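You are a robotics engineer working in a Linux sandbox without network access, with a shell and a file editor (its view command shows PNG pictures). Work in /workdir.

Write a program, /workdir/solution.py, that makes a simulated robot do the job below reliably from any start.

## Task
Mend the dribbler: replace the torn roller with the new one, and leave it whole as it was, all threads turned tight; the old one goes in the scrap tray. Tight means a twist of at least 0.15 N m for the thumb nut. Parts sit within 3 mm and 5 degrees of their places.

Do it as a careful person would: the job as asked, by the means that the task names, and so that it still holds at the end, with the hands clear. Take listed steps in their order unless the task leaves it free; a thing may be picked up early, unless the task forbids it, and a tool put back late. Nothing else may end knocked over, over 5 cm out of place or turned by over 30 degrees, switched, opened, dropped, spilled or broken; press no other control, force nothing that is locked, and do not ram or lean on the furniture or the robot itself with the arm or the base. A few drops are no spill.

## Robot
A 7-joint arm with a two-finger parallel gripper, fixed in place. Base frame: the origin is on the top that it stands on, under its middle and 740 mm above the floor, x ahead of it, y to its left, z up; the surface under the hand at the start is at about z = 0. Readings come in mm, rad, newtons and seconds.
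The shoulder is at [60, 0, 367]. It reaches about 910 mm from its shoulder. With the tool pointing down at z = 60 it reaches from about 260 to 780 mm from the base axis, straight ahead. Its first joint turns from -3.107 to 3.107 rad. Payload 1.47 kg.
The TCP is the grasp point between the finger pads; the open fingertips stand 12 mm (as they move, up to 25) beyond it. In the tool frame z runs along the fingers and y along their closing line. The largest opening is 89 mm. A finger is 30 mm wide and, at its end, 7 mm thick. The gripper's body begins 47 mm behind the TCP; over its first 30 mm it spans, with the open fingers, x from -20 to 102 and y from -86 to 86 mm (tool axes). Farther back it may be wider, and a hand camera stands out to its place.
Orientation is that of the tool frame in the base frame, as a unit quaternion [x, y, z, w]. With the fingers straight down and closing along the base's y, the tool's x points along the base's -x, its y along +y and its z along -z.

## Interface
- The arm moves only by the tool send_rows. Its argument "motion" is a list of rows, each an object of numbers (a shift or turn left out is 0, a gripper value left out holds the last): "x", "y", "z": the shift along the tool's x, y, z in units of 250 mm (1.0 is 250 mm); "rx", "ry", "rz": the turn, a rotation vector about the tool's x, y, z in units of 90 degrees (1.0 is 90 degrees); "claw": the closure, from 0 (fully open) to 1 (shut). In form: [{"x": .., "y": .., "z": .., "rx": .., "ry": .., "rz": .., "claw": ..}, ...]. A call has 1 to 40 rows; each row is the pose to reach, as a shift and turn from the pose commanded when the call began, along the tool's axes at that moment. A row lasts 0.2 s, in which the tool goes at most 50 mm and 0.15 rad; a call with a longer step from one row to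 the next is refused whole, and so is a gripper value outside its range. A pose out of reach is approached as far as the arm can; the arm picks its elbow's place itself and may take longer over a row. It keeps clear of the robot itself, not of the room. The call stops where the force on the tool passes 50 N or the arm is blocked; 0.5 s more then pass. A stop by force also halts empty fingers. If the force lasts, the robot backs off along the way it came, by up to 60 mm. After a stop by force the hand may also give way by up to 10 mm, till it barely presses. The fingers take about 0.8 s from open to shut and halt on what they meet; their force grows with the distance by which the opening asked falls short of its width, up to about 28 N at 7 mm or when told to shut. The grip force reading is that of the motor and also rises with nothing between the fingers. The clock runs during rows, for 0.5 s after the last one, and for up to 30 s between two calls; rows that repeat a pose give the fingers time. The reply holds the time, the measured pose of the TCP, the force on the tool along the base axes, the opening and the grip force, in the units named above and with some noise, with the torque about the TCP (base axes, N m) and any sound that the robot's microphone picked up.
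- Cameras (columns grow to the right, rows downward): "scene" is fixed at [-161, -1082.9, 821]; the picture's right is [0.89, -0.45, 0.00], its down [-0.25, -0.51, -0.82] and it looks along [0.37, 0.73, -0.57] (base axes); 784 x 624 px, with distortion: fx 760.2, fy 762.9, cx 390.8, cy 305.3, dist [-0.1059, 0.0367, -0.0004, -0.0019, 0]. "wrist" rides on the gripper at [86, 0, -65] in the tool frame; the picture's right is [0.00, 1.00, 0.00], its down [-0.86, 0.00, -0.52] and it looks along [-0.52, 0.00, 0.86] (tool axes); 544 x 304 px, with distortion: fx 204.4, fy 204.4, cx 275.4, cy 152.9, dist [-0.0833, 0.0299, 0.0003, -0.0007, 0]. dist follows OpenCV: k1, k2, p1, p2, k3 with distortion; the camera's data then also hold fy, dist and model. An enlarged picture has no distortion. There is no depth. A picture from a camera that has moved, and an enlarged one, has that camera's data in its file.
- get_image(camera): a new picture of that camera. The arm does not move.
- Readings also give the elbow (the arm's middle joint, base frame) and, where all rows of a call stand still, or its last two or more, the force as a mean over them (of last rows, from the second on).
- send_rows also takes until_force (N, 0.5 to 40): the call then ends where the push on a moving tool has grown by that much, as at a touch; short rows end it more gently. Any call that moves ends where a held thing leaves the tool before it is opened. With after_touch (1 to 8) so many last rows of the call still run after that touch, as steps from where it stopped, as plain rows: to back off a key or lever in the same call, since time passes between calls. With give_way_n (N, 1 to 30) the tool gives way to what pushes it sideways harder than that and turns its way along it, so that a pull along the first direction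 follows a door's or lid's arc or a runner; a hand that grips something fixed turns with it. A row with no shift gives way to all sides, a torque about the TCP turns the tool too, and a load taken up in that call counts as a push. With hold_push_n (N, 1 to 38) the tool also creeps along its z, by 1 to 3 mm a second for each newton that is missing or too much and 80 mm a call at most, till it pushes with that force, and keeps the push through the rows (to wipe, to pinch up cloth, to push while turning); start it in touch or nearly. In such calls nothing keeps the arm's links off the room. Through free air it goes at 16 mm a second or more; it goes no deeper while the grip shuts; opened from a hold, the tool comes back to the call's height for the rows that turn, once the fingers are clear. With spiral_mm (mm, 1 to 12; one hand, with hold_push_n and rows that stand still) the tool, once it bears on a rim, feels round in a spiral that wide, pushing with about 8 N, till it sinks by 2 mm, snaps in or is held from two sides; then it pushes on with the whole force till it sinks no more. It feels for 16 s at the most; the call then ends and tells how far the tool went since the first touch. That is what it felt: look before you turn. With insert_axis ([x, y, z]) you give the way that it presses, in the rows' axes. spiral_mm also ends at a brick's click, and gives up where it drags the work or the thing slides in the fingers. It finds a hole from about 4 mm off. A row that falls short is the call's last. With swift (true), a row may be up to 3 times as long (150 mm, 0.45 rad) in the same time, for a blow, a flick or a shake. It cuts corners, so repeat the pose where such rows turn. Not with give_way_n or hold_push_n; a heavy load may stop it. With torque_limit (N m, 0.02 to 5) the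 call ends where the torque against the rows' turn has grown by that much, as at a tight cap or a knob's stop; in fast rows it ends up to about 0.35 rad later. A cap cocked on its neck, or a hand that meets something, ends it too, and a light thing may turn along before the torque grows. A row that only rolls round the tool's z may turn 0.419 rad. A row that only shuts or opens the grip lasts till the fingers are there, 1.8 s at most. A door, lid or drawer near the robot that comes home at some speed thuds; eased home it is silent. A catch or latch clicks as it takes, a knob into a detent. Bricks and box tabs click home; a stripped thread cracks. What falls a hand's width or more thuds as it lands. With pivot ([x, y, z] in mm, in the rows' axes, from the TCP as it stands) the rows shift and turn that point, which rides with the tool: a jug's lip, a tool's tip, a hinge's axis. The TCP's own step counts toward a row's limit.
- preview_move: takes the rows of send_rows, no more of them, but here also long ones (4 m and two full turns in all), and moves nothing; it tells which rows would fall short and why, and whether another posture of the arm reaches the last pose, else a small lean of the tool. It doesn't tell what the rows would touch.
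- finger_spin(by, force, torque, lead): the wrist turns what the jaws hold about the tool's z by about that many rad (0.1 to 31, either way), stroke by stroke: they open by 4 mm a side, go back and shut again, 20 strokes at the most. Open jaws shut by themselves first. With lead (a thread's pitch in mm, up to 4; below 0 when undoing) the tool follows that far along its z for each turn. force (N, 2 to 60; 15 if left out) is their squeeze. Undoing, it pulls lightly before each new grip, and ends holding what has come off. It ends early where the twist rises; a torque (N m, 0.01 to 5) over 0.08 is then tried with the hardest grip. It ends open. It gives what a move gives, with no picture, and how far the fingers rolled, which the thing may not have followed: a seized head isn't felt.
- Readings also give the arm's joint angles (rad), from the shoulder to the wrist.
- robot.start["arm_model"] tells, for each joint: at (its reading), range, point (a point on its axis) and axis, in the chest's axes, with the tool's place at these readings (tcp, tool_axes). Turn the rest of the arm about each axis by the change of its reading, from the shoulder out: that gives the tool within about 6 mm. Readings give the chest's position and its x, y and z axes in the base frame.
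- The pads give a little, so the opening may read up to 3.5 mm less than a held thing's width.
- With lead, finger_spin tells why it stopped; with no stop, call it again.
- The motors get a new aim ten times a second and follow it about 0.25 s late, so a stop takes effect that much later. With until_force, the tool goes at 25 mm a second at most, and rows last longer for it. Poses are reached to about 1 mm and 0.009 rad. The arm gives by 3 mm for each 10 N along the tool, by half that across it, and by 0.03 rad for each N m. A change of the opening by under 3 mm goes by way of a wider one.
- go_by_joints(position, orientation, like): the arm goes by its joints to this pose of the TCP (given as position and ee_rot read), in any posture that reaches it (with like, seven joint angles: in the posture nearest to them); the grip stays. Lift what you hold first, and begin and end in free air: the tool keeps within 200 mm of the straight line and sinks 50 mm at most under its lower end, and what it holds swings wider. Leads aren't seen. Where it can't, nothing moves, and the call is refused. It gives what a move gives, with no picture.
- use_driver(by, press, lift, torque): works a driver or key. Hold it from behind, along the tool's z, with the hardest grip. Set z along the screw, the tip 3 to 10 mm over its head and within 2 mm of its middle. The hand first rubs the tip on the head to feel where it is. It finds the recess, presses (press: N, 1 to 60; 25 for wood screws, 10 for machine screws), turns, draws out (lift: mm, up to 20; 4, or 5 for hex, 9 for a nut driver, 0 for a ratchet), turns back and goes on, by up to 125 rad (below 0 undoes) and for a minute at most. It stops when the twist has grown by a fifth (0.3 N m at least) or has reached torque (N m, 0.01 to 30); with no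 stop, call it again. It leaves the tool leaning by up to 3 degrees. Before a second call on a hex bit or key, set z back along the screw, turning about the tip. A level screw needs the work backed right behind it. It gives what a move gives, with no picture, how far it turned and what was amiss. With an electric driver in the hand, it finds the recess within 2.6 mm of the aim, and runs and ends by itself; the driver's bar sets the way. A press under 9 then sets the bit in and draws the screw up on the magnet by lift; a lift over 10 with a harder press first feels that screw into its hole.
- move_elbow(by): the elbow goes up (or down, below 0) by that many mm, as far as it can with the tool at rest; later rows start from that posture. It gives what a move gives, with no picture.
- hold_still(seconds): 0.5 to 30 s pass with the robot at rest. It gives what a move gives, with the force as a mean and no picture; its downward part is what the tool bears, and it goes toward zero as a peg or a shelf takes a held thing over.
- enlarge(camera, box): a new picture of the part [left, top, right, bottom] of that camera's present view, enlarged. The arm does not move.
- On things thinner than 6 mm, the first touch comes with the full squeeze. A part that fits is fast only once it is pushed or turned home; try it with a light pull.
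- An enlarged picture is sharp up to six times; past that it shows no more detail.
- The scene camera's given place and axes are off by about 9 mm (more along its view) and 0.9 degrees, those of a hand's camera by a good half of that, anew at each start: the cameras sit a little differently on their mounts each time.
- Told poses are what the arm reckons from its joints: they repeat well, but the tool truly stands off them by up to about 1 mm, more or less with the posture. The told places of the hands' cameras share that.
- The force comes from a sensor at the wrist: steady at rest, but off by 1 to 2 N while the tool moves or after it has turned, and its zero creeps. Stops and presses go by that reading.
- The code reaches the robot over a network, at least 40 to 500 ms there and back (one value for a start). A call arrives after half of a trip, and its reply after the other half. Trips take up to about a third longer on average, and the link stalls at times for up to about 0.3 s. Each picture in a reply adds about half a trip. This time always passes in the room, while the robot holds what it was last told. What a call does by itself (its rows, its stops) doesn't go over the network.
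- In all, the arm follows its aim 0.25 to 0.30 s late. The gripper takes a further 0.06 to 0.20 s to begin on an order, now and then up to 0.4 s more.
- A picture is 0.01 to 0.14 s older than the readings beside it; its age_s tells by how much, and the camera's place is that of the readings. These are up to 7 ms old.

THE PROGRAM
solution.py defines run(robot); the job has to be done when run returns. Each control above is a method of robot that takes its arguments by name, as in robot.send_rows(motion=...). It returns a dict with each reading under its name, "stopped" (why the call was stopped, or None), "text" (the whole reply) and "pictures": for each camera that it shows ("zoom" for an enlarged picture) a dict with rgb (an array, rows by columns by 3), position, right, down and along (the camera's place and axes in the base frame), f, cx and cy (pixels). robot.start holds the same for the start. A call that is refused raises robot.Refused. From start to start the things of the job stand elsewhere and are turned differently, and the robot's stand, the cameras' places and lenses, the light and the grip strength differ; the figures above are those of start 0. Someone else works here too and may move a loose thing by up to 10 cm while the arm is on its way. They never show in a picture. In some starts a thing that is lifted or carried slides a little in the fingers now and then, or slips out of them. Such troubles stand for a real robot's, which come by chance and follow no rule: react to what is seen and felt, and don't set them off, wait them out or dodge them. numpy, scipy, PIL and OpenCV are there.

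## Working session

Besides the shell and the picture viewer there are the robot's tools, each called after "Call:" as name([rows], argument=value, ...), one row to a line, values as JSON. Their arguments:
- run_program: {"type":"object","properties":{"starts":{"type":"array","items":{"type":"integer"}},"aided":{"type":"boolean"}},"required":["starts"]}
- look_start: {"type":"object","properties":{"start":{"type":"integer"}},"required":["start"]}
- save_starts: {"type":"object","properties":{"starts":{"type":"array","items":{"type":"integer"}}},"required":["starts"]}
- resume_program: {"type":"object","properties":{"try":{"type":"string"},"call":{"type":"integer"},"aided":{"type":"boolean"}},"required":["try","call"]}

Start 0 reads:
time: 0.0
position: [86.2, -468.0, 288.3]
ee_rot: [0.0, 1.0, 0.0, 0.0]
contact_force: [0.0, 0.0, 0.0]
wrist_torque: [0.0, 0.0, 0.0]
grip_width: 88.7
gripper_force: 0.1
joint angles: [-1.496, 0.038, -0.019, 2.112, 0.002, 0.991, 1.627]
elbow: [64.0, -64.0, 658.2]
chest position: [0.1, -0.0, 366.9]
chest axes: [[1.0, -0.0002, 0.0], [0.0002, 1.0, 0.0], [0.0, 0.0, 1.0]]
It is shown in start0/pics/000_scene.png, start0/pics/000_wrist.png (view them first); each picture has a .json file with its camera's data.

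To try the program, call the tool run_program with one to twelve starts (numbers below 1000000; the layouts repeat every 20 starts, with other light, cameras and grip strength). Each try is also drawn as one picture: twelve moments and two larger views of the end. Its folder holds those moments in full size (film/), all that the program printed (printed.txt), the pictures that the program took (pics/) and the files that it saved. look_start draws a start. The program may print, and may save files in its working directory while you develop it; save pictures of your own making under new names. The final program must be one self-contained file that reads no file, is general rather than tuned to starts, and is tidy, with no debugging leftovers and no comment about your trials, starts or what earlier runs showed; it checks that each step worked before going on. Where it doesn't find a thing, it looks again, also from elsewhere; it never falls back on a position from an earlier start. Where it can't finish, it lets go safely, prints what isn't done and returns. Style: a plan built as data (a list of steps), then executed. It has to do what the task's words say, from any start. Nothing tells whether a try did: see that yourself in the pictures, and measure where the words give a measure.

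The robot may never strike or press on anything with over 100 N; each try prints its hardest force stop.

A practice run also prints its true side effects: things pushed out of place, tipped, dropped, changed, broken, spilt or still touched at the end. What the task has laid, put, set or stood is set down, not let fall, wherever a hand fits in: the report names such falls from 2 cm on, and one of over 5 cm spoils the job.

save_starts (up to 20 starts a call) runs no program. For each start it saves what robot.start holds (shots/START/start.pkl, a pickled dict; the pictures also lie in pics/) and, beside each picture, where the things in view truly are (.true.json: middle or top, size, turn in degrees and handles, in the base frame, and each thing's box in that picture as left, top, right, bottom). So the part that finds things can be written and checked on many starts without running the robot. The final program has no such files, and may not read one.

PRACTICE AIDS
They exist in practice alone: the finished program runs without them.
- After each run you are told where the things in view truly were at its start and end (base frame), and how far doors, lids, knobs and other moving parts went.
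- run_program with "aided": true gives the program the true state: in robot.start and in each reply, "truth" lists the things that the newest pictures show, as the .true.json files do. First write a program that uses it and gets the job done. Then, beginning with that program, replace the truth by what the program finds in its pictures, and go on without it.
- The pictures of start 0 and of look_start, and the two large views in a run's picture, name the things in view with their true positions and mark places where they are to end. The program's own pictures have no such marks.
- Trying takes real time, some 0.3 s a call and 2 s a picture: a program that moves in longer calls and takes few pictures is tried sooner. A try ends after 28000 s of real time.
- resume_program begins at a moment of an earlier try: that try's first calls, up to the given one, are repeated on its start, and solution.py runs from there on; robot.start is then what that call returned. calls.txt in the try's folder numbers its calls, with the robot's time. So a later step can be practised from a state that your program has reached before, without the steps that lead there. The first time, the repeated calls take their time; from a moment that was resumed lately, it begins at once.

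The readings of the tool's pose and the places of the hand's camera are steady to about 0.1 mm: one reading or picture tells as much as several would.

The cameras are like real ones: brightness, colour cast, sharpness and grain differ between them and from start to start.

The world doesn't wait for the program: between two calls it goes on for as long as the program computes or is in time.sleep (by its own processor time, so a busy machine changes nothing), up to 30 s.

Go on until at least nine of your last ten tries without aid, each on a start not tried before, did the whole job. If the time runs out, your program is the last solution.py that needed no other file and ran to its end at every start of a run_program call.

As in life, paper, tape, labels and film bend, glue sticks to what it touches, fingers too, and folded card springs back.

```bash
cd /workdir; ls -laR . | head -50; cat start0/pics/*.json; nproc; free -g; python3 -V
```

```text
.:
total 16
drwxr-xr-x  4 agent agent 4096 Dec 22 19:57 .
drwxr-xr-x 22 root  root  4096 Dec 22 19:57 ..
drwxr-xr-x  2 agent agent 4096 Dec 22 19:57 pics
drwxr-xr-x  3 agent agent 4096 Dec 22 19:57 start0

./pics:
total 8
drwxr-xr-x 2 agent agent 4096 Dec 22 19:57 .
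drwxr-xr-x 4 agent agent 4096 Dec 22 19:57 ..

./start0:
total 12
drwxr-xr-x 3 agent agent 4096 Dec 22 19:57 .
drwxr-xr-x 4 agent agent 4096 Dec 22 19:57 ..
drwxr-xr-x 2 agent agent 4096 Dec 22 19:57 pics

./start0/pics:
total 792
drwxr-xr-x 2 agent agent   4096 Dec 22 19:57 .
drwxr-xr-x 3 agent agent   4096 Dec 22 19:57 ..
-rw-r--r-- 1 agent agent    278 Jan  1  1970 000_scene.json
-rw-r--r-- 1 agent agent 576298 Jan  1  1970 000_scene.png
-rw-r--r-- 1 agent agent    268 Jan  1  1970 000_wrist.json
-rw-r--r-- 1 agent agent 215282 Jan  1  1970 000_wrist.png
{"position": [-161.0, -1082.9, 821.0], "right": [0.8949, -0.4462, 0.0], "down": [-0.2547, -0.5108, -0.8211], "along": [0.3663, 0.7348, -0.5708], "f": 760.2, "cx": 390.8, "cy": 305.3, "fy": 762.9, "dist": [-0.1059, 0.0367, -0.0004, -0.0019, 0], "model": "radial", "age_s": 0.034}{"position": [-0.5, -466.8, 352.9], "right": [0.0003, 1.0, -0.0012], "down": [0.856, 0.0003, 0.517], "along": [0.517, -0.0012, -0.856], "f": 204.4, "cx": 275.4, "cy": 152.9, "fy": 204.4, "dist": [-0.0833, 0.0299, 0.0003, -0.0007, 0], "model": "radial", "age_s": 0.015}2
               total        used        free      shared  buff/cache   available
Mem:               3           0           3           0           0           3
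Swap:              0           0           0
Python 3.13.15
```

View /workdir/start0/pics/000_scene.png

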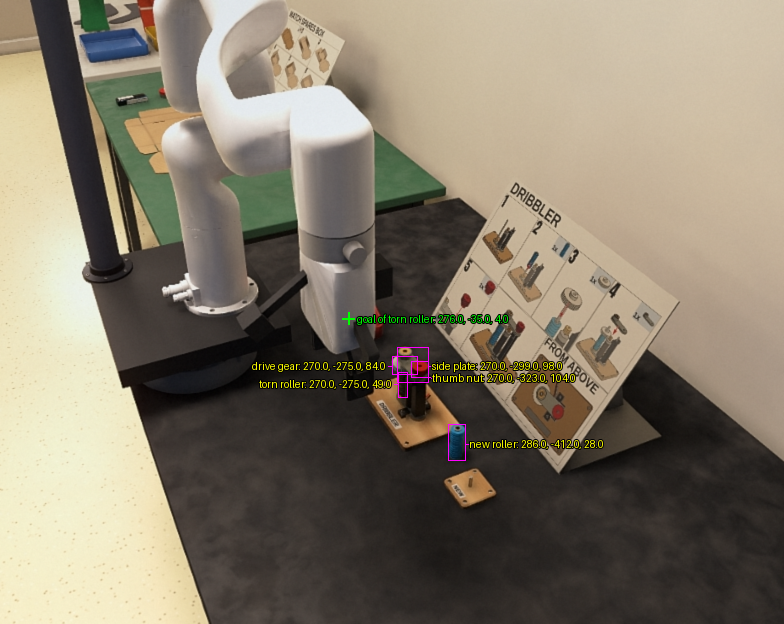

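View /workdir/start0/pics/000_wrist.png

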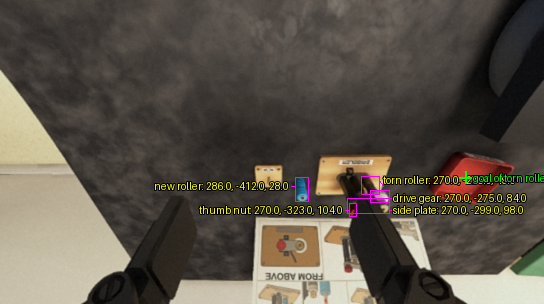

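Call:
save_starts(starts=[0,1,2,3,4,5,6,7,8,9,10,11,12,13,14,15,16,17,18,19])

```text
shots/0: start.pkl, pics/000_scene.true.json, pics/000_wrist.true.json
shots/1: start.pkl, pics/000_scene.true.json, pics/000_wrist.true.json
shots/2: start.pkl, pics/000_scene.true.json, pics/000_wrist.true.json
shots/3: start.pkl, pics/000_scene.true.json, pics/000_wrist.true.json
shots/4: start.pkl, pics/000_scene.true.json, pics/000_wrist.true.json
shots/5: start.pkl, pics/000_scene.true.json, pics/000_wrist.true.json
shots/6: start.pkl, pics/000_scene.true.json, pics/000_wrist.true.json
shots/7: start.pkl, pics/000_scene.true.json, pics/000_wrist.true.json
shots/8: start.pkl, pics/000_scene.true.json, pics/000_wrist.true.json
shots/9: start.pkl, pics/000_scene.true.json, pics/000_wrist.true.json
shots/10: start.pkl, pics/000_scene.true.json, pics/000_wrist.true.json
shots/11: start.pkl, pics/000_scene.true.json, pics/000_wrist.true.json
shots/12: start.pkl, pics/000_scene.true.json, pics/000_wrist.true.json
shots/13: start.pkl, pics/000_scene.true.json, pics/000_wrist.true.json
shots/14: start.pkl, pics/000_scene.true.json, pics/000_wrist.true.json
shots/15: start.pkl, pics/000_scene.true.json, pics/000_wrist.true.json
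shots/16: start.pkl, pics/000_scene.true.json, pics/000_wrist.true.json
shots/17: start.pkl, pics/000_scene.true.json, pics/000_wrist.true.json
shots/18: start.pkl, pics/000_scene.true.json, pics/000_wrist.true.json
shots/19: start.pkl, pics/000_scene.true.json, pics/000_wrist.true.json
```

```bash
cd /workdir; ls -R shots/0; cat shots/0/pics/*.true.json; python3 -c "
import pickle
d=pickle.load(open('shots/0/start.pkl','rb'))
for k,v in d.items():
    if k=='pictures':
        for c,p in v.items(): print(c,{a:(b if a!='rgb' else b.shape) for a,b in p.items()})
    else: print(k,':',v)
"; pip list 2>/dev/null
```

```text
shots/0:
pics
start.pkl

shots/0/pics:
000_scene.json
000_scene.png
000_scene.true.json
000_wrist.json
000_wrist.png
000_wrist.true.json
{"time_s": 0.0, "things": [{"name": "new roller", "centre": [286.0, -412.0, 28.0], "size": [20.0, 20.0, 56.0], "yaw": -154.0, "tilt": 0, "foot_top_z": [0.0, 56.0], "box": [448, 424, 465, 460]}, {"name": "drive gear", "centre": [270.0, -275.0, 84.0], "size": [37.0, 37.0, 13.0], "yaw": -90.0, "tilt": 0, "foot_top_z": [77.0, 90.0], "box": [392, 356, 417, 374]}, {"name": "side plate", "centre": [270.0, -299.0, 98.0], "size": [73.0, 25.0, 15.0], "yaw": -90.0, "tilt": 0, "foot_top_z": [91.0, 106.0], "box": [397, 347, 428, 382]}, {"name": "thumb nut", "centre": [270.0, -323.0, 104.0], "size": [24.0, 24.0, 16.0], "yaw": -90.0, "tilt": 0, "foot_top_z": [96.0, 112.0], "box": [411, 361, 428, 377]}, {"name": "torn roller", "centre": [270.0, -275.0, 49.0], "size": [20.0, 20.0, 56.0], "yaw": -90.0, "tilt": 0, "foot_top_z": [21.0, 77.0], "box": [398, 372, 407, 397]}, {"name": "scrap tray", "top": [276.0, -35.0, 4.0], "size": [124.0, 104.0], "yaw": -102.0}]}{"time_s": 0.0, "things": [{"name": "new roller", "centre": [286.0, -412.0, 28.0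], "size": [20.0, 20.0, 56.0], "yaw": -154.0, "tilt": 0, "foot_top_z": [0.0, 56.0], "box": [295, 177, 308, 201]}, {"name": "drive gear", "centre": [270.0, -275.0, 84.0], "size": [37.0, 37.0, 13.0], "yaw": -90.0, "tilt": 0, "foot_top_z": [77.0, 90.0], "box": [370, 190, 389, 202]}, {"name": "side plate", "centre": [270.0, -299.0, 98.0], "size": [73.0, 25.0, 15.0], "yaw": -90.0, "tilt": 0, "foot_top_z": [91.0, 106.0], "box": [347, 198, 389, 213]}, {"name": "thumb nut", "centre": [270.0, -323.0, 104.0], "size": [24.0, 24.0, 16.0], "yaw": -90.0, "tilt": 0, "foot_top_z": [96.0, 112.0], "box": [349, 203, 356, 216]}, {"name": "torn roller", "centre": [270.0, -275.0, 49.0], "size": [20.0, 20.0, 56.0], "yaw": -90.0, "tilt": 0, "foot_top_z": [21.0, 77.0], "box": [361, 176, 379, 194]}, {"name": "scrap tray", "top": [276.0, -35.0, 4.0], "size": [124.0, 104.0], "yaw": -102.0}]}stopped : None
text : time: 0.0
position: [86.2, -468.0, 288.3]
ee_rot: [0.0, 1.0, 0.0, 0.0]
contact_force: [0.0, 0.0, 0.0]
wrist_torque: [0.0, 0.0, 0.0]
grip_width: 88.7
gripper_force: 0.1
joint angles: [-1.496, 0.038, -0.019, 2.112, 0.002, 0.991, 1.627]
elbow: [64.0, -64.0, 658.2]
chest position: [0.1, -0.0, 366.9]
chest axes: [[1.0, -0.0002, 0.0], [0.0002, 1.0, 0.0], [0.0, 0.0, 1.0]]
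time : 0.0
position : [86.2, -468.0, 288.3]
ee_rot : [0.0, 1.0, 0.0, 0.0]
contact_force : [0.0, 0.0, 0.0]
wrist_torque : [0.0, 0.0, 0.0]
grip_width : 88.7
gripper_force : 0.1
joint angles : [-1.496, 0.038, -0.019, 2.112, 0.002, 0.991, 1.627]
elbow : [64.0, -64.0, 658.2]
chest position : [0.1, -0.0, 366.9]
chest axes : [[1.0, -0.0002, 0.0], [0.0002, 1.0, 0.0], [0.0, 0.0, 1.0]]
scene {'position': array([ -161. , -1082.9,   821. ]), 'right': array([ 0.8949, -0.4462,  0.    ]), 'down': array([-0.2547, -0.5108, -0.8211]), 'along': array([ 0.3663,  0.7348, -0.5708]), 'f': 760.2, 'cx': 390.8, 'cy': 305.3, 'fy': 762.9, 'dist': array([-0.1059,  0.0367, -0.0004, -0.0019,  0.    ]), 'model': 'radial', 'age_s': 0.034, 'rgb': (624, 784, 3)}
wrist {'position': array([  -0.5, -466.8,  352.9]), 'right': array([ 3.0e-04,  1.0e+00, -1.2e-03]), 'down': array([8.56e-01, 3.00e-04, 5.17e-01]), 'along': array([ 0.517 , -0.0012, -0.856 ]), 'f': 204.4, 'cx': 275.4, 'cy': 152.9, 'fy': 204.4, 'dist': array([-0.0833,  0.0299,  0.0003, -0.0007,  0.    ]), 'model': 'radial', 'age_s': 0.015, 'rgb': (304, 544, 3)}
arm_model : {'at': [-1.49522, 0.03857, -0.0199, 2.1115, 0.00087, 0.99117, 1.6263], 'range': [[-3.05433, 3.05433], [-2.02458, 2.05949], [-3.05433, 3.05433], [-0.05236, 3.15905], [-3.05433, 3.05433], [-1.65806, 3.10669], [-3.05433, 3.05433]], 'point': [[60.0, 0.0, 0.0], [60.0, 0.0, 0.0], [60.9, -11.3, 292.8], [63.8, -63.6, 290.8], [82.0, -392.2, 168.1], [82.0, -392.2, 168.1], [86.2, -468.1, 71.2]], 'axis': [[0.0, 0.0, 1.0], [0.9971, 0.0755, 0.0], [0.0029, -0.0384, 0.9993], [0.9985, 0.0556, -0.0008], [0.0461, -0.8356, -0.5475], [0.9985, 0.0551, 0.0], [0.0, -0.0002, -1.0]], 'slides': [False, False, False, False, False, False, False], 'tcp': [86.2, -468.1, -78.6], 'tool_axes': [[-1.0, 0.0004, 0.0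], [0.0004, 1.0, -0.0002], [0.0, -0.0002, -1.0]]}
```

```bash
cd /workdir; python3 -c "
import pickle,json
for s in range(20):
    d=pickle.load(open(f'shots/{s}/start.pkl','rb'))
    print(s,d['position'],d['ee_rot'],d['pictures']['scene']['position'])
    seen={}
    for c in ['scene','wrist']:
        t=json.load(open(f'shots/{s}/pics/000_{c}.true.json'))
        for x in (t if isinstance(t,list) else t.get('things')):
            seen[x['name']]={k:v for k,v in x.items() if k not in('name','box')}
    for k,v in seen.items(): print('    ',k,v)
" | head -80
```

```text
0 [86.2, -468.0, 288.3] [0.0, 1.0, 0.0, 0.0] [ -161.  -1082.9   821. ]
     new roller {'centre': [286.0, -412.0, 28.0], 'size': [20.0, 20.0, 56.0], 'yaw': -154.0, 'tilt': 0, 'foot_top_z': [0.0, 56.0]}
     drive gear {'centre': [270.0, -275.0, 84.0], 'size': [37.0, 37.0, 13.0], 'yaw': -90.0, 'tilt': 0, 'foot_top_z': [77.0, 90.0]}
     side plate {'centre': [270.0, -299.0, 98.0], 'size': [73.0, 25.0, 15.0], 'yaw': -90.0, 'tilt': 0, 'foot_top_z': [91.0, 106.0]}
     thumb nut {'centre': [270.0, -323.0, 104.0], 'size': [24.0, 24.0, 16.0], 'yaw': -90.0, 'tilt': 0, 'foot_top_z': [96.0, 112.0]}
     torn roller {'centre': [270.0, -275.0, 49.0], 'size': [20.0, 20.0, 56.0], 'yaw': -90.0, 'tilt': 0, 'foot_top_z': [21.0, 77.0]}
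     scrap tray {'top': [276.0, -35.0, 4.0], 'size': [124.0, 104.0], 'yaw': -102.0}
1 [458.8, -63.3, 374.3] [-0.001, 1.0, 0.0, 0.0] [ 411.6 -563.8  798.6]
     new roller {'centre': [430.0, -73.0, 28.0], 'size': [20.0, 20.0, 56.0], 'yaw': -117.0, 'tilt': 0, 'foot_top_z': [0.0, 56.0]}
     drive gear {'centre': [385.0, -145.0, 84.0], 'size': [37.0, 37.0, 13.0], 'yaw': -45.0, 'tilt': 0, 'foot_top_z': [77.0, 90.0]}
     side plate {'centre': [402.0, -162.0, 98.0], 'size': [73.0, 25.0, 15.0], 'yaw': -45.0, 'tilt': 0, 'foot_top_z': [91.0, 106.0]}
     thumb nut {'centre': [419.0, -179.0, 104.0], 'size': [24.0, 24.0, 16.0], 'yaw': -45.0, 'tilt': 0, 'foot_top_z': [96.0, 112.0]}
     torn roller {'centre': [385.0, -145.0, 49.0], 'size': [20.0, 20.0, 56.0], 'yaw': -45.0, 'tilt': 0, 'foot_top_z': [21.0, 77.0]}
     scrap tray {'centre': [313.0, -30.0, 15.0], 'size': [130.0, 110.0, 30.0], 'yaw': -64.0, 'tilt': 0, 'foot_top_z': [0.0, 30.0]}
     leaflet {'centre': [550.0, 50.0, 133.0], 'size': [420.0, 193.0, 265.0], 'yaw': -51.0, 'tilt': 0, 'foot_top_z': [0.0, 265.0]}
2 [-105.0, -519.8, 323.7] [0.001, 1.0, -0.001, 0.001] [504.5 106.8 768.3]
     new roller {'centre': [294.0, -248.0, 28.0], 'size': [20.0, 20.0, 56.0], 'yaw': -167.0, 'tilt': 0, 'foot_top_z': [0.0, 56.0]}
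     drive gear {'centre': [230.0, -425.0, 84.0], 'size': [37.0, 37.0, 13.0], 'yaw': 90.0, 'tilt': 0, 'foot_top_z': [77.0, 90.0]}
     side plate {'centre': [230.0, -401.0, 98.0], 'size': [73.0, 25.0, 15.0], 'yaw': 90.0, 'tilt': 0, 'foot_top_z': [91.0, 106.0]}
     thumb nut {'centre': [230.0, -377.0, 104.0], 'size': [24.0, 24.0, 16.0], 'yaw': 90.0, 'tilt': 0, 'foot_top_z': [96.0, 112.0]}
     torn roller {'centre': [230.0, -425.0, 49.0], 'size': [20.0, 20.0, 56.0], 'yaw': 90.0, 'tilt': 0, 'foot_top_z': [21.0, 77.0]}
     scrap tray {'top': [304.0, -597.0, 4.0], 'size': [124.0, 104.0], 'yaw': 117.0}
     leaflet {'centre': [-36.0, -467.0, 133.0], 'size': [420.0, 193.0, 265.0], 'yaw': 98.0, 'tilt': 0, 'foot_top_z': [0.0, 265.0]}
3 [475.8, 55.8, 360.9] [0.0, 1.0, 0.0, 0.0] [ 376.2 -504.4  857.9]
     new roller {'centre': [422.0, -195.0, 28.0], 'size': [20.0, 20.0, 56.0], 'yaw': 142.0, 'tilt': 0, 'foot_top_z': [0.0, 56.0]}
     drive gear {'centre': [421.0, -39.0, 84.0], 'size': [37.0, 37.0, 13.0], 'yaw': -45.0, 'tilt': 0, 'foot_top_z': [77.0, 90.0]}
     side plate {'centre': [438.0, -56.0, 98.0], 'size': [73.0, 25.0, 15.0], 'yaw': -45.0, 'tilt': 0, 'foot_top_z': [91.0, 106.0]}
     thumb nut {'centre': [455.0, -73.0, 104.0], 'size': [24.0, 24.0, 16.0], 'yaw': -45.0, 'tilt': 0, 'foot_top_z': [96.0, 112.0]}
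     torn roller {'centre': [421.0, -39.0, 49.0], 'size': [20.0, 20.0, 56.0], 'yaw': -45.0, 'tilt': 0, 'foot_top_z': [21.0, 77.0]}
     scrap tray {'centre': [291.0, 121.0, 15.0], 'size': [130.0, 110.0, 30.0], 'yaw': -82.0, 'tilt': 0, 'foot_top_z': [0.0, 30.0]}
     leaflet {'centre': [586.0, 158.0, 133.0], 'size': [420.0, 193.0, 265.0], 'yaw': -47.0, 'tilt': 0, 'foot_top_z': [0.0, 265.0]}
4 [449.4, 36.9, 371.5] [0.0, 1.0, 0.0, 0.001] [1010.7 -396.2  873.3]
     new roller {'centre': [468.0, 157.0, 28.0], 'size': [20.0, 20.0, 56.0], 'yaw': -95.0, 'tilt': 0, 'foot_top_z': [0.0, 56.0]}
     drive gear {'centre': [325.0, 170.0, 84.0], 'size': [37.0, 37.0, 13.0], 'yaw': 0.0, 'tilt': 0, 'foot_top_z': [77.0, 90.0]}
     side plate {'centre': [349.0, 170.0, 98.0], 'size': [73.0, 25.0, 15.0], 'yaw': 0.0, 'tilt': 0, 'foot_top_z': [91.0, 106.0]}
     thumb nut {'centre': [373.0, 170.0, 104.0], 'size': [24.0, 24.0, 16.0], 'yaw': 0.0, 'tilt': 0, 'foot_top_z': [96.0, 112.0]}
     torn roller {'centre': [325.0, 170.0, 49.0], 'size': [20.0, 20.0, 56.0], 'yaw': 0.0, 'tilt': 0, 'foot_top_z': [21.0, 77.0]}
     scrap tray {'top': [196.0, 141.0, 4.0], 'size': [124.0, 104.0], 'yaw': 8.0}
5 [339.8, -404.6, 334.0] [0.0, 1.0, 0.0, 0.0] [ 595.6 -732.9  700.7]
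     new roller {'centre': [431.0, -187.0, 28.0], 'size': [20.0, 20.0, 56.0], 'yaw': -14.0, 'tilt': 0, 'foot_top_z': [0.0, 56.0]}
     drive gear {'centre': [527.0, -145.0, 84.0], 'size': [37.0, 37.0, 13.0], 'yaw': -45.0, 'tilt': 0, 'foot_top_z': [77.0, 90.0]}
     side plate {'centre': [544.0, -162.0, 98.0], 'size': [73.0, 25.0, 15.0], 'yaw': -45.0, 'tilt': 0, 'foot_top_z': [91.0, 106.0]}
     thumb nut {'centre': [561.0, -179.0, 104.0], 'size': [24.0, 24.0, 16.0], 'yaw': -45.0, 'tilt': 0, 'foot_top_z': [96.0, 112.0]}
     torn roller {'centre': [527.0, -145.0, 49.0], 'size': [20.0, 20.0, 56.0], 'yaw': -45.0, 'tilt': 0, 'foot_top_z': [21.0, 77.0]}
     scrap tray {'top': [409.0, 35.0, 4.0], 'size': [124.0, 104.0], 'yaw': -72.0}
6 [240.7, -348.0, 287.9] [-0.002, 1.0, 0.0, 0.0] [ 663.5 -903.9 1024.6]
     new roller {'centre': [539.0, -274.0, 28.0], 'size': [20.0, 20.0, 56.0], 'yaw': 95.0, 'tilt': 0, 'foot_top_z': [0.0, 56.0]}
     drive gear {'centre': [491.0, -109.0, 84.0], 'size': [37.0, 37.0, 13.0], 'yaw': -45.0, 'tilt': 0, 'foot_top_z': [77.0, 90.0]}
     side plate {'centre': [508.0, -126.0, 98.0], 'size': [73.0, 25.0, 15.0], 'yaw': -45.0, 'tilt': 0, 'foot_top_z': [91.0, 106.0]}
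     thumb nut {'centre': [525.0, -143.0, 104.0], 'size': [24.0, 24.0, 16.0], 'yaw': -45.0, 'tilt': 0, 'foot_top_z': [96.0, 112.0]}
     torn roller {'centre': [491.0, -109.0, 49.0], 'size': [20.0, 20.0, 56.0], 'yaw': -45.0, 'tilt': 0, 'foot_top_z': [21.0, 77.0]}
     scrap tray {'top': [349.0, 39.0, 4.0], 'size': [124.0, 104.0], 'yaw': -61.0}
7 [294.8, -243.2, 386.7] [0.0, 1.0, 0.0, 0.0] [ 553.5 -796.6  816.3]
     new roller {'centre': [371.0, -68.0, 28.0], 'size': [20.0, 20.0, 56.0], 'yaw': -43.0, 'tilt': 0, 'foot_top_z': [0.0, 56.0]}
     drive gear {'centre': [492.0, -180.0, 84.0], 'size': [37.0, 37.0, 13.0], 'yaw': -45.0, 'tilt': 0, 'foot_top_z': [77.0, 90.0]}
     side plate {'centre': [508.0, -197.0, 98.0], 'size': [73.0, 25.0, 15.0], 'yaw': -45.0, 'tilt': 0, 'foot_top_z': [91.0, 106.0]}
     thumb nut {'centre': [525.0, -214.0, 104.0], 'size': [24.0, 24.0, 16.0], 'yaw': -45.0, 'tilt': 0, 'foot_top_z': [96.0, 112.0]}
     torn roller {'centre': [492.0, -180.0, 49.0], 'size': [20.0, 20.0, 56.0], 'yaw': -45.0, 'tilt': 0, 'foot_top_z': [21.0, 77.0]}
     scrap tray {'centre': [289.0, -126.0, 15.0], 'size': [130.0, 110.0, 30.0], 'yaw': -43.0, 'tilt': 0, 'foot_top_z': [0.0, 30.0]}
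8 [319.4, -173.4, 319.2] [0.001, 1.0, 0.0, 0.0] [-421.6 -888.7  920.5]
     new roller {'centre': [194.0, -470.0, 28.0], 'size': [20.0, 20.0, 56.0], 'yaw': -135.0, 'tilt': 0, 'foot_top_z': [0.0, 56.0]}
     drive gear {'centre': [170.0, -325.0, 84.0], 'size': [37.0, 37.0, 13.0], 'yaw': -90.0, 'tilt': 0, 'foot_top_z': [77.0, 90.0]}
     side plate {'centre': [170.0, -349.0, 98.0], 'size': [73.0, 25.0, 15.0], 'yaw': -90.0, 'tilt': 0, 'foot_top_z': [91.0, 106.0]}
     thumb nut {'centre': [170.0, -373.0, 104.0], 'size': [24.0, 24.0, 16.0], 'yaw': -90.0, 'tilt': 0, 'foot_top_z': [96.0, 112.0]}
     torn roller {'centre': [170.0, -325.0, 49.0], 'size': [20.0, 20.0, 56.0], 'yaw': -90.0, 'tilt': 0, 'foot_top_z': [21.0, 77.0]}
     scrap tray {'centre': [176.0, -166.0, 15.0], 'size': [130.0, 110.0, 30.0], 'yaw': -79.0, 'tilt': 0, 'foot_top_z': [0.0, 30.0]}
     leaflet {'centre': [451.0, -329.0, 133.0], 'size': [420.0, 193.0, 265.0], 'yaw': -103.0, 'tilt': 0, 'foot_top_z': [0.0, 265.0]}
9 [259.0, -281.7, 320.7] [0.0, 1.0, 0.0, 0.0] [ 703.2 -841.1  674.1]
     new roller {'centre': [739.0, -339.0, 28.0], 'size': [20.0, 20.0, 56.0], 'yaw': 19.0, 'tilt': 0, 'foot_top_z': [0.0, 56.0]}
     drive gear {'centre': [527.0, -145.0, 84.0], 'size': [37.0, 37.0, 13.0], 'yaw': -45.0, 'tilt': 0, 'foot_top_z': [77.0, 90.0]}
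     side plate {'centre': [544.0, -162.0, 98.0], 'size': [73.0, 25.0, 15.0], 'yaw': -45.0, 'tilt': 0, 'foot_top_z': [91.0, 106.0]}
     thumb nut {'centre': [561.0, -179.0, 104.0], 'size': [24.0, 24.0, 16.0], 'yaw': -45.0, 'tilt': 0, 'foot_top_z': [96.0, 112.0]}
     torn roller {'centre': [527.0, -145.0, 49.0], 'size': [20.0, 20.0, 56.0], 'yaw': -45.0, 'tilt': 0, 'foot_top_z': [21.0, 77.0]}
     scrap tray {'centre': [315.0, -52.0, 15.0], 'size': [130.0, 110.0, 30.0], 'yaw': -63.0, 'tilt': 0, 'foot_top_z': [0.0, 30.0]}
10 [388.8, -328.5, 391.2] [0.0, 1.0, 0.0, 0.0] [-203.2 -719.6  822.4]
     new roller {'centre': [82.0, -473.0, 28.0], 'size': [20.0, 20.0, 56.0], 'yaw': -166.0, 'tilt': 0, 'foot_top_z': [0.0, 56.0]}
     drive gear {'centre': [220.0, -325.0, 84.0], 'size': [37.0, 37.0, 13.0], 'yaw': -90.0, 'tilt': 0, 'foot_top_z': [77.0, 90.0]}
     side plate {'centre': [220.0, -349.0, 98.0], 'size': [73.0, 25.0, 15.0], 'yaw': -90.0, 'tilt': 0, 'foot_top_z': [91.0, 106.0]}
     thumb nut {'centre': [220.0, -373.0, 104.0], 'size': [24.0, 24.0, 16.0], 'yaw': -90.0, 'tilt': 0, 'foot_top_z': [96.0, 112.0]}
     torn roller {'centre': [220.0, -325.0, 49.0], 'size': [20.0, 20.0, 56.0], 'yaw': -90.0, 'tilt': 0, 'foot_top_z': [21.0, 77.0]}Exception ignored on flushing sys.stdout:
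BrokenPipeError: [Errno 32] Broken pipe
```

```bash
cd /workdir; cat > tab.py <<'E'
import pickle,json,numpy as np
for s in range(20):
    d=pickle.load(open(f'shots/{s}/start.pkl','rb'))
    seen={}
    for c in ['scene','wrist']:
        t=json.load(open(f'shots/{s}/pics/000_{c}.true.json'))
        for x in t.get('things'):
            seen[x['name']]=x
    g=lambda n:(seen[n].get('centre') or seen[n].get('top'))[:2]+[seen[n]['yaw']] if n in seen else None
    print(s,d['position'],'cam',d['pictures']['scene']['position'],'gear',g('drive gear'),'new',g('new roller'),'tray',g('scrap tray'),'leaf',g('leaflet'),[k for k in seen if k not in ('drive gear','new roller','scrap tray','leaflet','side plate','thumb nut','torn roller')], d['pictures']['scene']['rgb'].shape,d['pictures']['wrist']['rgb'].shape,d['pictures']['wrist']['f'])
E
python3 tab.py
python3 -c "
import pickle,numpy as np
from PIL import Image
for k in range(5):
    ims=[pickle.load(open(f'shots/{s}/start.pkl','rb'))['pictures']['scene']['rgb'] for s in range(k*4,k*4+4)]
    Image.fromarray(np.vstack([np.hstack(ims[:2]),np.hstack(ims[2:])])).save(f'pics/sc{k}.png')
ims=[pickle.load(open(f'shots/{s}/start.pkl','rb'))['pictures']['wrist']['rgb'] for s in range(20)]
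Image.fromarray(np.vstack([np.hstack(ims[i*4:i*4+4]) for i in range(5)])).save('pics/wr.png')
"; python3 -c "import cv2,scipy,numpy;print(cv2.__version__,scipy.__version__,numpy.__version__)"
```

```text
0 [86.2, -468.0, 288.3] cam [ -161.  -1082.9   821. ] gear [270.0, -275.0, -90.0] new [286.0, -412.0, -154.0] tray [276.0, -35.0, -102.0] leaf None [] (624, 784, 3) (304, 544, 3) 204.4
1 [458.8, -63.3, 374.3] cam [ 411.6 -563.8  798.6] gear [385.0, -145.0, -45.0] new [430.0, -73.0, -117.0] tray [313.0, -30.0, -64.0] leaf [550.0, 50.0, -51.0] [] (624, 784, 3) (304, 544, 3) 204.4
2 [-105.0, -519.8, 323.7] cam [504.5 106.8 768.3] gear [230.0, -425.0, 90.0] new [294.0, -248.0, -167.0] tray [304.0, -597.0, 117.0] leaf [-36.0, -467.0, 98.0] [] (624, 784, 3) (304, 544, 3) 204.4
3 [475.8, 55.8, 360.9] cam [ 376.2 -504.4  857.9] gear [421.0, -39.0, -45.0] new [422.0, -195.0, 142.0] tray [291.0, 121.0, -82.0] leaf [586.0, 158.0, -47.0] [] (624, 784, 3) (304, 544, 3) 204.4
4 [449.4, 36.9, 371.5] cam [1010.7 -396.2  873.3] gear [325.0, 170.0, 0.0] new [468.0, 157.0, -95.0] tray [196.0, 141.0, 8.0] leaf None [] (624, 784, 3) (304, 544, 3) 204.4
5 [339.8, -404.6, 334.0] cam [ 595.6 -732.9  700.7] gear [527.0, -145.0, -45.0] new [431.0, -187.0, -14.0] tray [409.0, 35.0, -72.0] leaf None [] (624, 784, 3) (304, 544, 3) 204.4
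6 [240.7, -348.0, 287.9] cam [ 663.5 -903.9 1024.6] gear [491.0, -109.0, -45.0] new [539.0, -274.0, 95.0] tray [349.0, 39.0, -61.0] leaf None [] (624, 784, 3) (304, 544, 3) 204.4
7 [294.8, -243.2, 386.7] cam [ 553.5 -796.6  816.3] gear [492.0, -180.0, -45.0] new [371.0, -68.0, -43.0] tray [289.0, -126.0, -43.0] leaf None [] (624, 784, 3) (304, 544, 3) 204.4
8 [319.4, -173.4, 319.2] cam [-421.6 -888.7  920.5] gear [170.0, -325.0, -90.0] new [194.0, -470.0, -135.0] tray [176.0, -166.0, -79.0] leaf [451.0, -329.0, -103.0] [] (624, 784, 3) (304, 544, 3) 204.4
9 [259.0, -281.7, 320.7] cam [ 703.2 -841.1  674.1] gear [527.0, -145.0, -45.0] new [739.0, -339.0, 19.0] tray [315.0, -52.0, -63.0] leaf None [] (624, 784, 3) (304, 544, 3) 204.4
10 [388.8, -328.5, 391.2] cam [-203.2 -719.6  822.4] gear [220.0, -325.0, -90.0] new [82.0, -473.0, -166.0] tray [167.0, -173.0, -67.0] leaf [381.0, -471.0, -94.0] [] (624, 784, 3) (304, 544, 3) 204.4
11 [220.1, -302.9, 360.0] cam [ 482.2 -669.4  865.8] gear [492.0, -180.0, -45.0] new [550.0, -344.0, -107.0] tray [339.0, -146.0, -49.0] leaf None [] (624, 784, 3) (304, 544, 3) 204.4
12 [467.1, -162.7, 357.9] cam [ 486.4 -829.6  859.4] gear [421.0, -251.0, -45.0] new [515.0, -347.0, -136.0] tray [218.0, -231.0, -29.0] leaf [636.0, -185.0, -40.0] [] (624, 784, 3) (304, 544, 3) 204.4
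13 [426.0, -179.7, 341.6] cam [  503.5 -1062.    819.1] gear [491.0, -109.0, -45.0] new [611.0, -77.0, 141.0] tray [364.0, -55.0, -45.0] leaf [693.0, 75.0, -49.0] [] (624, 784, 3) (304, 544, 3) 204.4
14 [414.8, 3.0, 366.8] cam [ 847.9 -435.2  627.9] gear [375.0, 170.0, 0.0] new [452.0, -31.0, -68.0] tray [227.0, 184.0, 7.0] leaf None [] (624, 784, 3) (304, 544, 3) 204.4
15 [339.2, -249.2, 300.3] cam [ 371.2 -747.6  673.5] gear [456.0, -145.0, -45.0] new [547.0, -60.0, 29.0] tray [302.0, -70.0, -84.0] leaf None [] (624, 784, 3) (304, 544, 3) 204.4
16 [433.2, 82.8, 381.8] cam [ 593.8 -894.7 1008.5] gear [456.0, -145.0, -45.0] new [648.0, -145.0, -27.0] tray [404.0, 1.0, -21.0] leaf [587.0, 115.0, -47.0] [] (624, 784, 3) (304, 544, 3) 204.4
17 [220.8, -288.5, 389.6] cam [ 593.5 -583.3  766.1] gear [456.0, -74.0, -45.0] new [320.0, -121.0, -169.0] tray [343.0, 71.0, -45.0] leaf None [] (624, 784, 3) (304, 544, 3) 204.4
18 [355.5, -313.2, 385.8] cam [ 611.4 -827.9 1018.5] gear [385.0, -74.0, -45.0] new [341.0, -194.0, 87.0] tray [216.0, 81.0, -61.0] leaf None [] (624, 784, 3) (304, 544, 3) 204.4
19 [409.5, -24.6, 326.6] cam [-126.9   59.   678.6] gear [491.0, 251.0, -135.0] new [432.0, 123.0, -147.0] tray [602.0, 379.0, -172.0] leaf [645.0, 105.0, -128.0] [] (624, 784, 3) (304, 544, 3) 204.4
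4.12.0 1.16.1 2.3.5
```

View /workdir/pics/sc0.png

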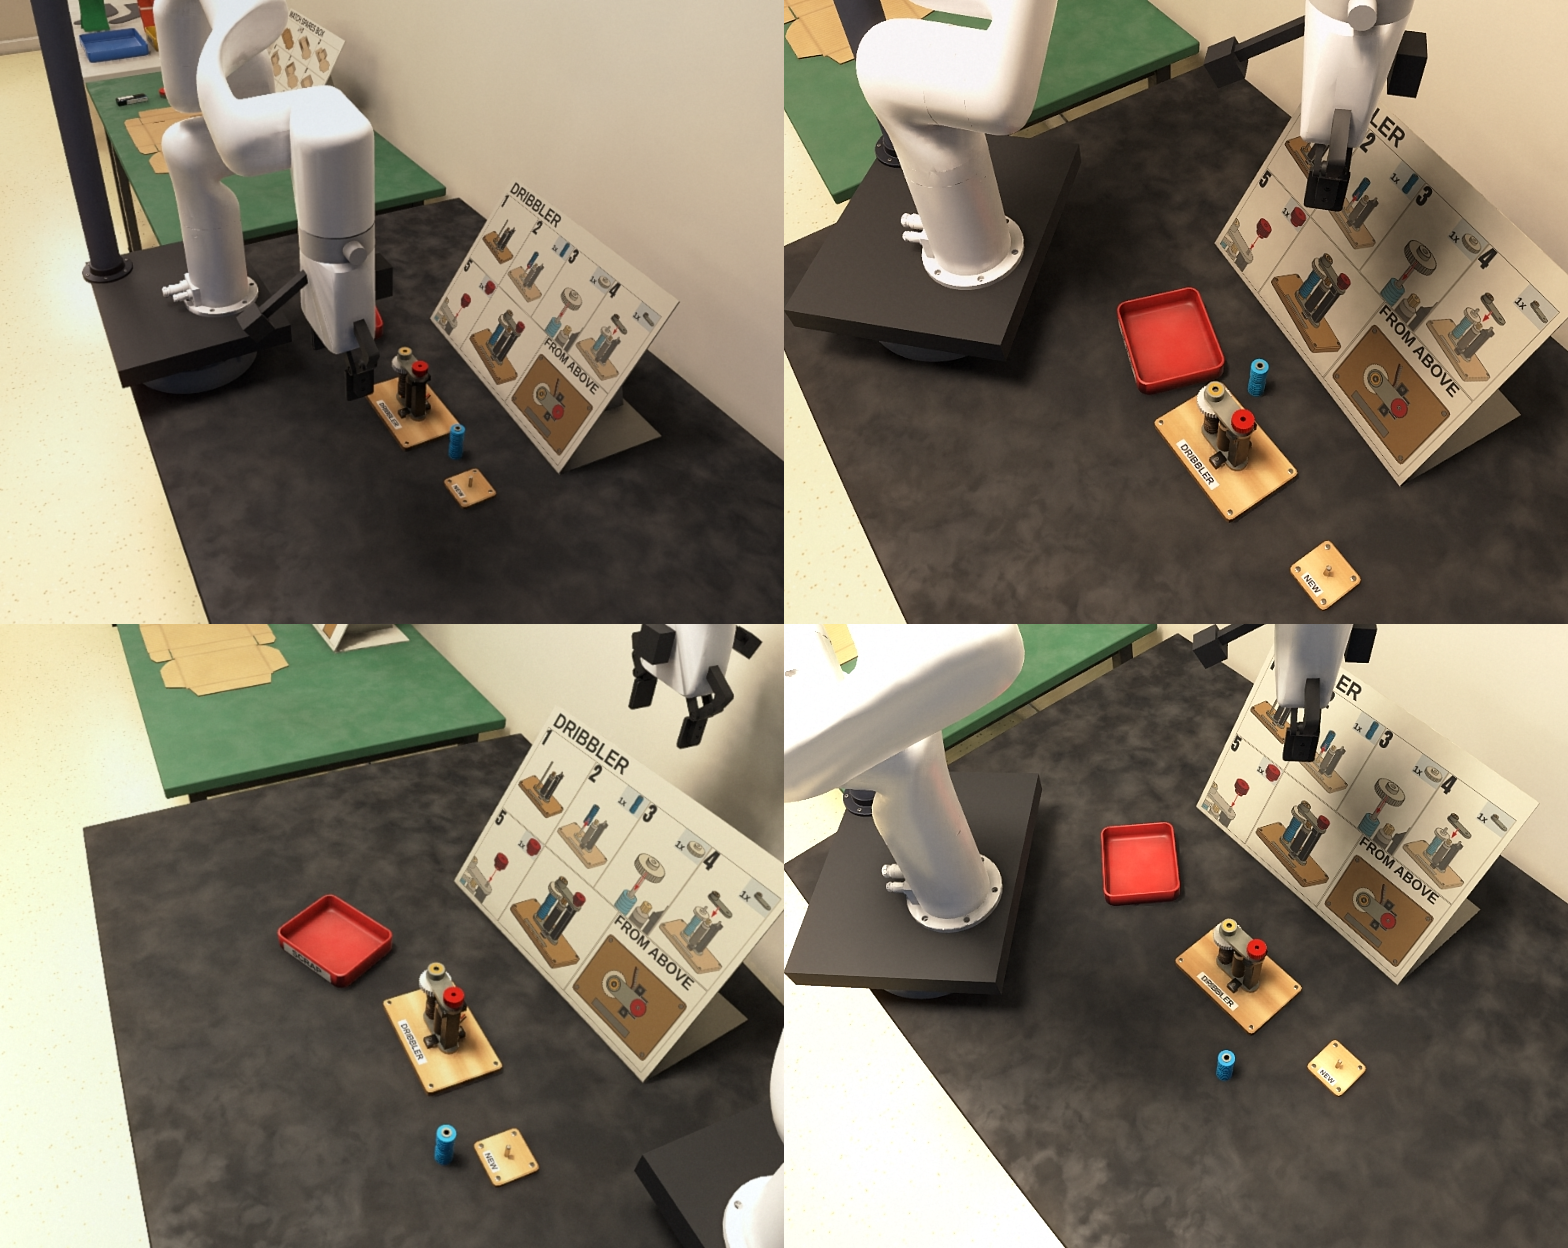

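View /workdir/pics/wr.png

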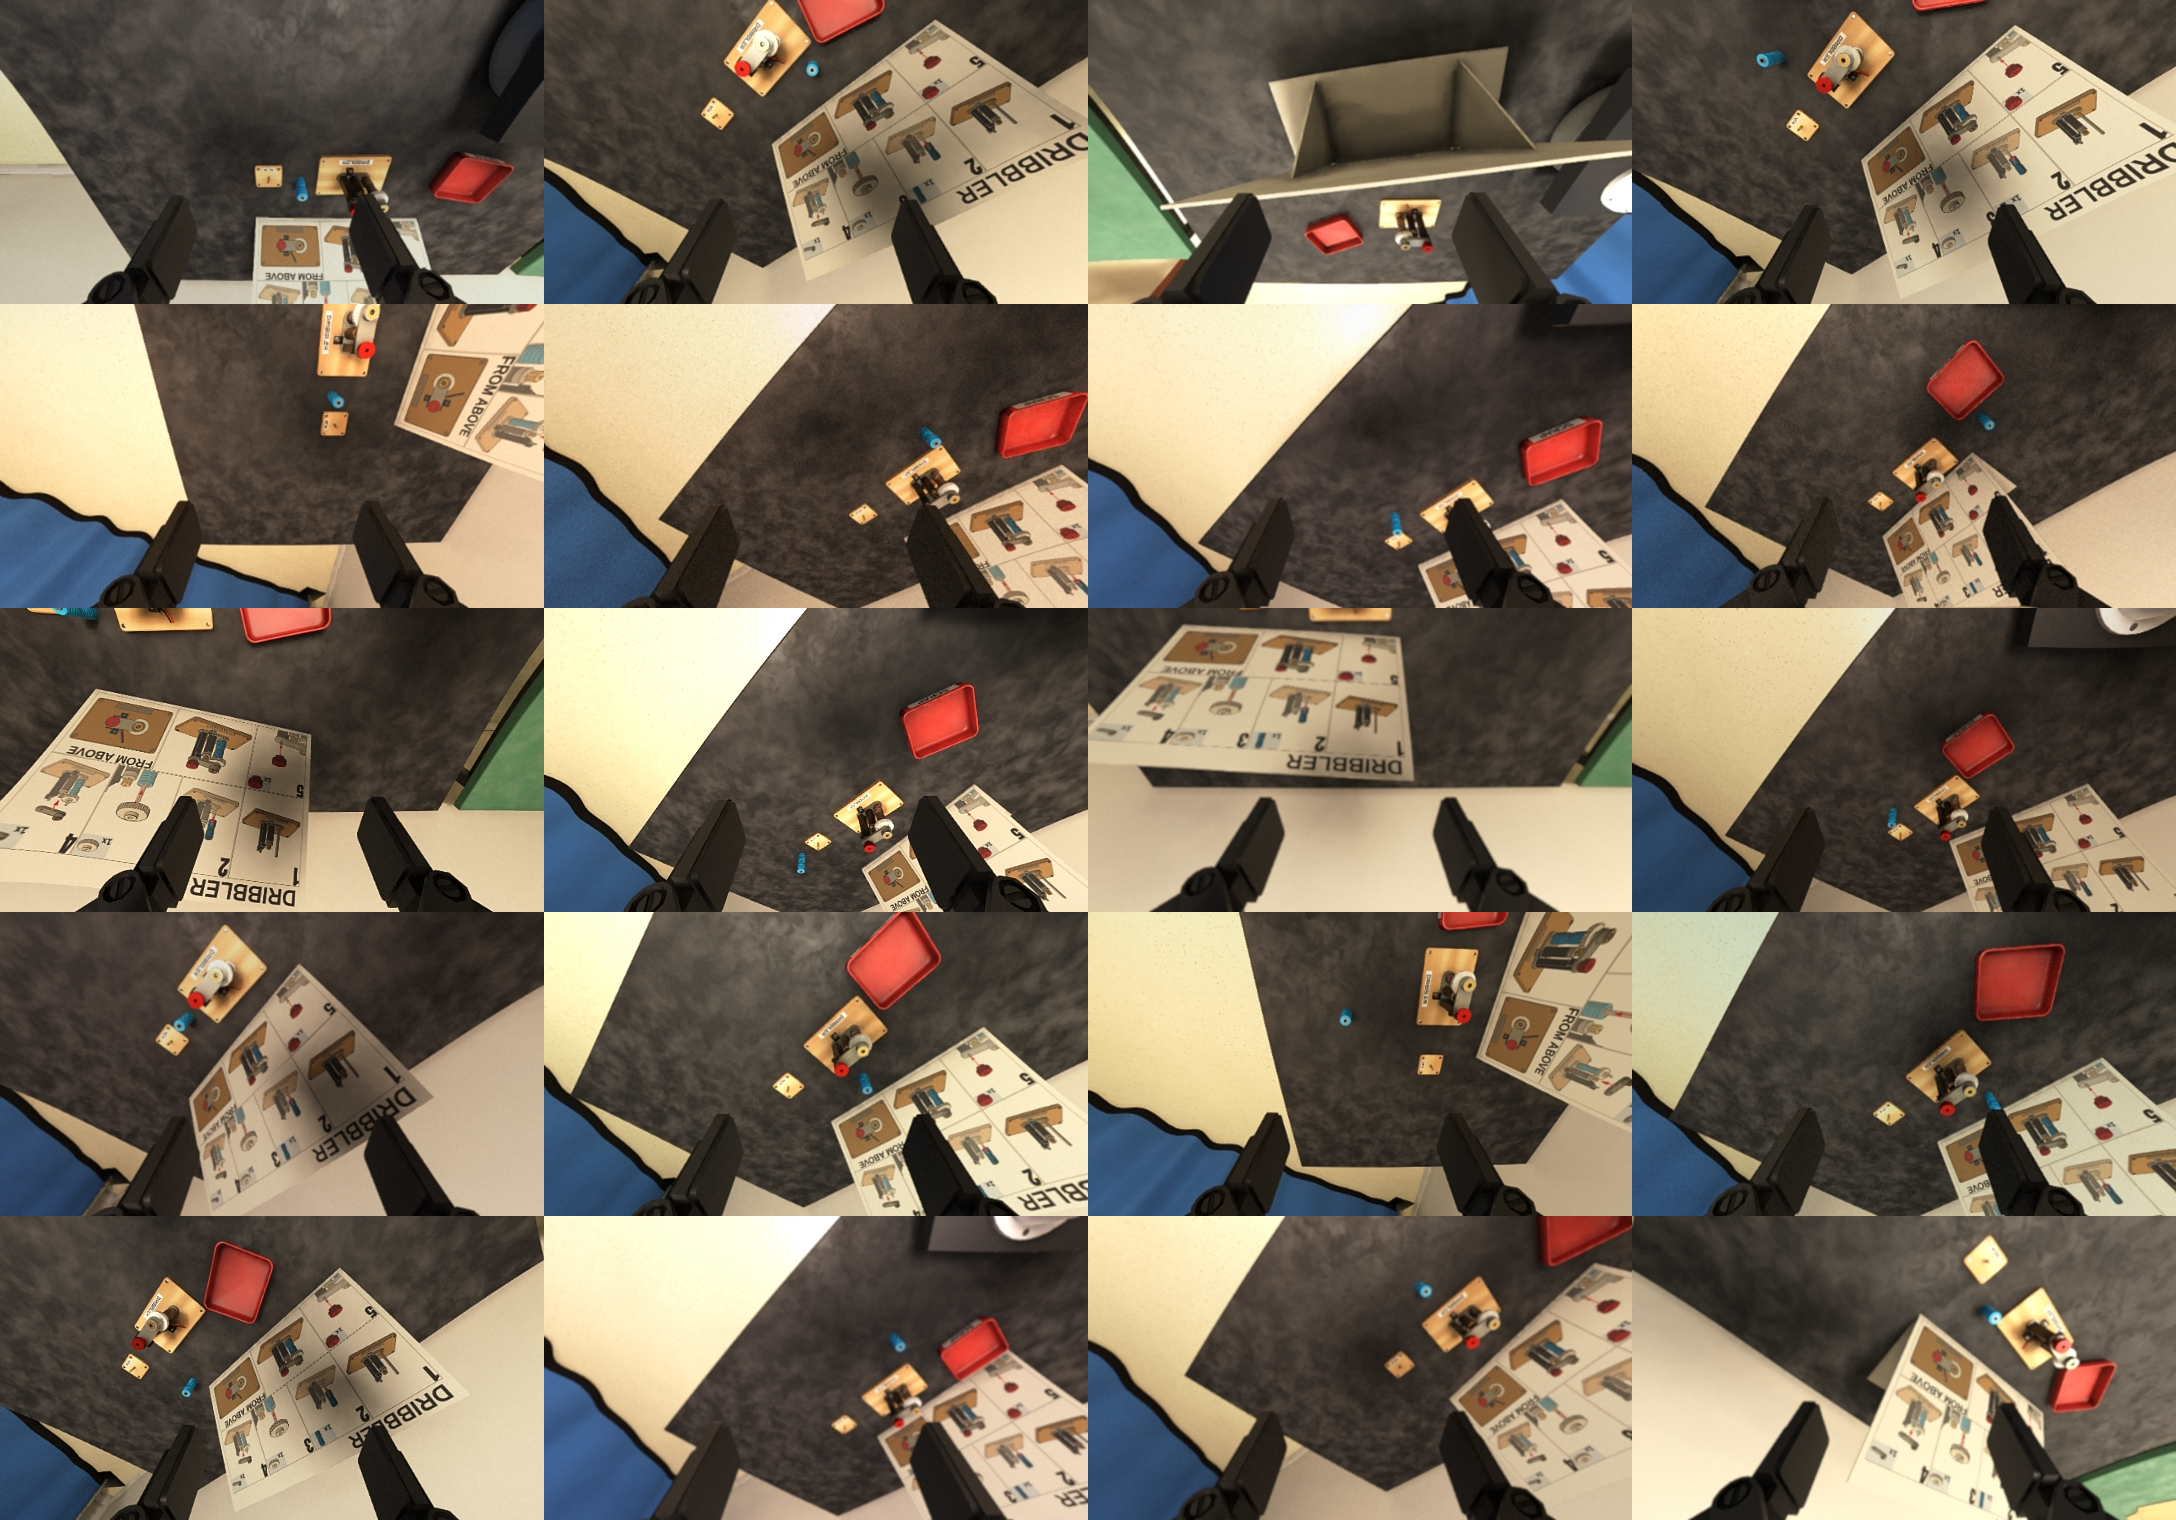

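```bash
cd /workdir; cat > solution.py <<'E'
import numpy as np, json
from PIL import Image
def run(robot):
    print(robot.start.get('truth'))
    n=0
    for box in ([430,100,784,490],[440,160,620,300],[560,170,784,350],[480,290,700,470],[470,250,580,360],[400,370,490,480],[360,360,540,530],[490,530,600,615],[450,350,505,405],[560,220,680,340],[650,270,784,400],[430,150,540,290]):
        r=robot.enlarge(camera='scene',box=box)
        p=r['pictures']['zoom']
        print(box,p['rgb'].shape,{k:v for k,v in p.items() if k!='rgb'},r['time'])
    print(r['text'])
    r=robot.enlarge(camera='wrist',box=[170,10,280,100])
    p=r['pictures']['zoom']
    print(p['rgb'].shape,{k:v for k,v in p.items() if k!='rgb'},r['time'])
    print(dir(robot))
E
```

```text
(no output)
```

Call:
run_program(starts=[1], aided=true)

```text
start 1: the program crashed; ended at 0 s after 1 calls; force stops 0; side effects: none; picture: runs/002_start1/film.png
truly, at the start (base frame, mm): new roller middle [430.0, -73.0, 28.0], turned -117.0 degrees; drive gear middle [385.0, -145.0, 84.0], turned -45.0 degrees; side plate middle [402.0, -162.0, 98.0], turned -45.0 degrees; thumb nut middle [419.0, -179.0, 104.0], turned -45.0 degrees; torn roller middle [385.0, -145.0, 49.0], turned -45.0 degrees; scrap tray top [313.0, -30.0, 4.0], turned -64.0 degrees; leaflet middle [550.0, 50.0, 133.0], turned -51.0 degrees; scrap tray middle [313.0, -30.0, 15.0], turned -64.0 degrees
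truly, at the end (base frame, mm): new roller middle [430.0, -73.0, 28.0], turned -117.0 degrees; drive gear middle [385.0, -145.0, 84.0], turned -45.0 degrees; side plate middle [402.0, -162.0, 98.0], turned -45.0 degrees; thumb nut middle [419.0, -179.0, 104.0], turned -45.0 degrees; torn roller middle [385.0, -145.0, 49.0], turned -45.0 degrees; scrap tray top [313.0, -30.0, 4.0], turned -64.0 degrees; leaflet middle [550.0, 50.0, 133.0], turned -51.0 degrees; scrap tray middle [313.0, -30.0, 15.0], turned -64.0 degrees
[{'name': 'new roller', 'centre': [430.0, -73.0, 28.0], 'size': [20.0, 20.0, 56.0], 'yaw': -117.0, 'tilt': 0, 'foot_top_z': [0.0, 56.0]}, {'name': 'drive gear', 'centre': [385.0, -145.0, 84.0], 'size': [37.0, 37.0, 13.0], 'yaw': -45.0, 'tilt': 0, 'foot_top_z': [77.0, 90.0]}, {'name': 'side plate', 'centre': [402.0, -162.0, 98.0], 'size': [73.0, 25.0, 15.0], 'yaw': -45.0, 'tilt': 0, 'foot_top_z': [91.0, 106.0]}, {'name': 'thumb nut', 'centre': [419.0, -179.0, 104.0], 'size': [24.0, 24.0, 16.0], 'yaw': -45.0, 'tilt': 0, 'foot_top_z': [96.0, 112.0]}, {'name': 'torn roller', 'centre': [385.0, -145.0, 49.0], 'size': [20.0, 20.0, 56.0], 'yaw': -45.0, 'tilt': 0, 'foot_top_z': [21.0, 77.0]}, {'name': 'scrap tray', 'top': [313.0, -30.0, 4.0], 'size': [124.0, 104.0], 'yaw': -64.0}, {'name': 'leaflet', 'centre': [550.0, 50.0, 133.0], 'size': [420.0, 193.0, 265.0], 'yaw': -51.0, 'tilt': 0, 'foot_top_z': [0.0, 265.0]}, {'name': 'scrap tray', 'centre': [313.0, -30.0, 15.0], 'size': [130.0, 110.0, 30.0], 'yaw': -64.0, 'tilt': 0, 'foot_top_z': [0.0, 30.0]}]
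Traceback (most recent call last):
  File "solution.py", line 9, in run
    print(box,p['rgb'].shape,{k:v for k,v in p.items() if k!='rgb'},r['time'])
                                                                    ~^^^^^^^^
KeyError: 'time'
```

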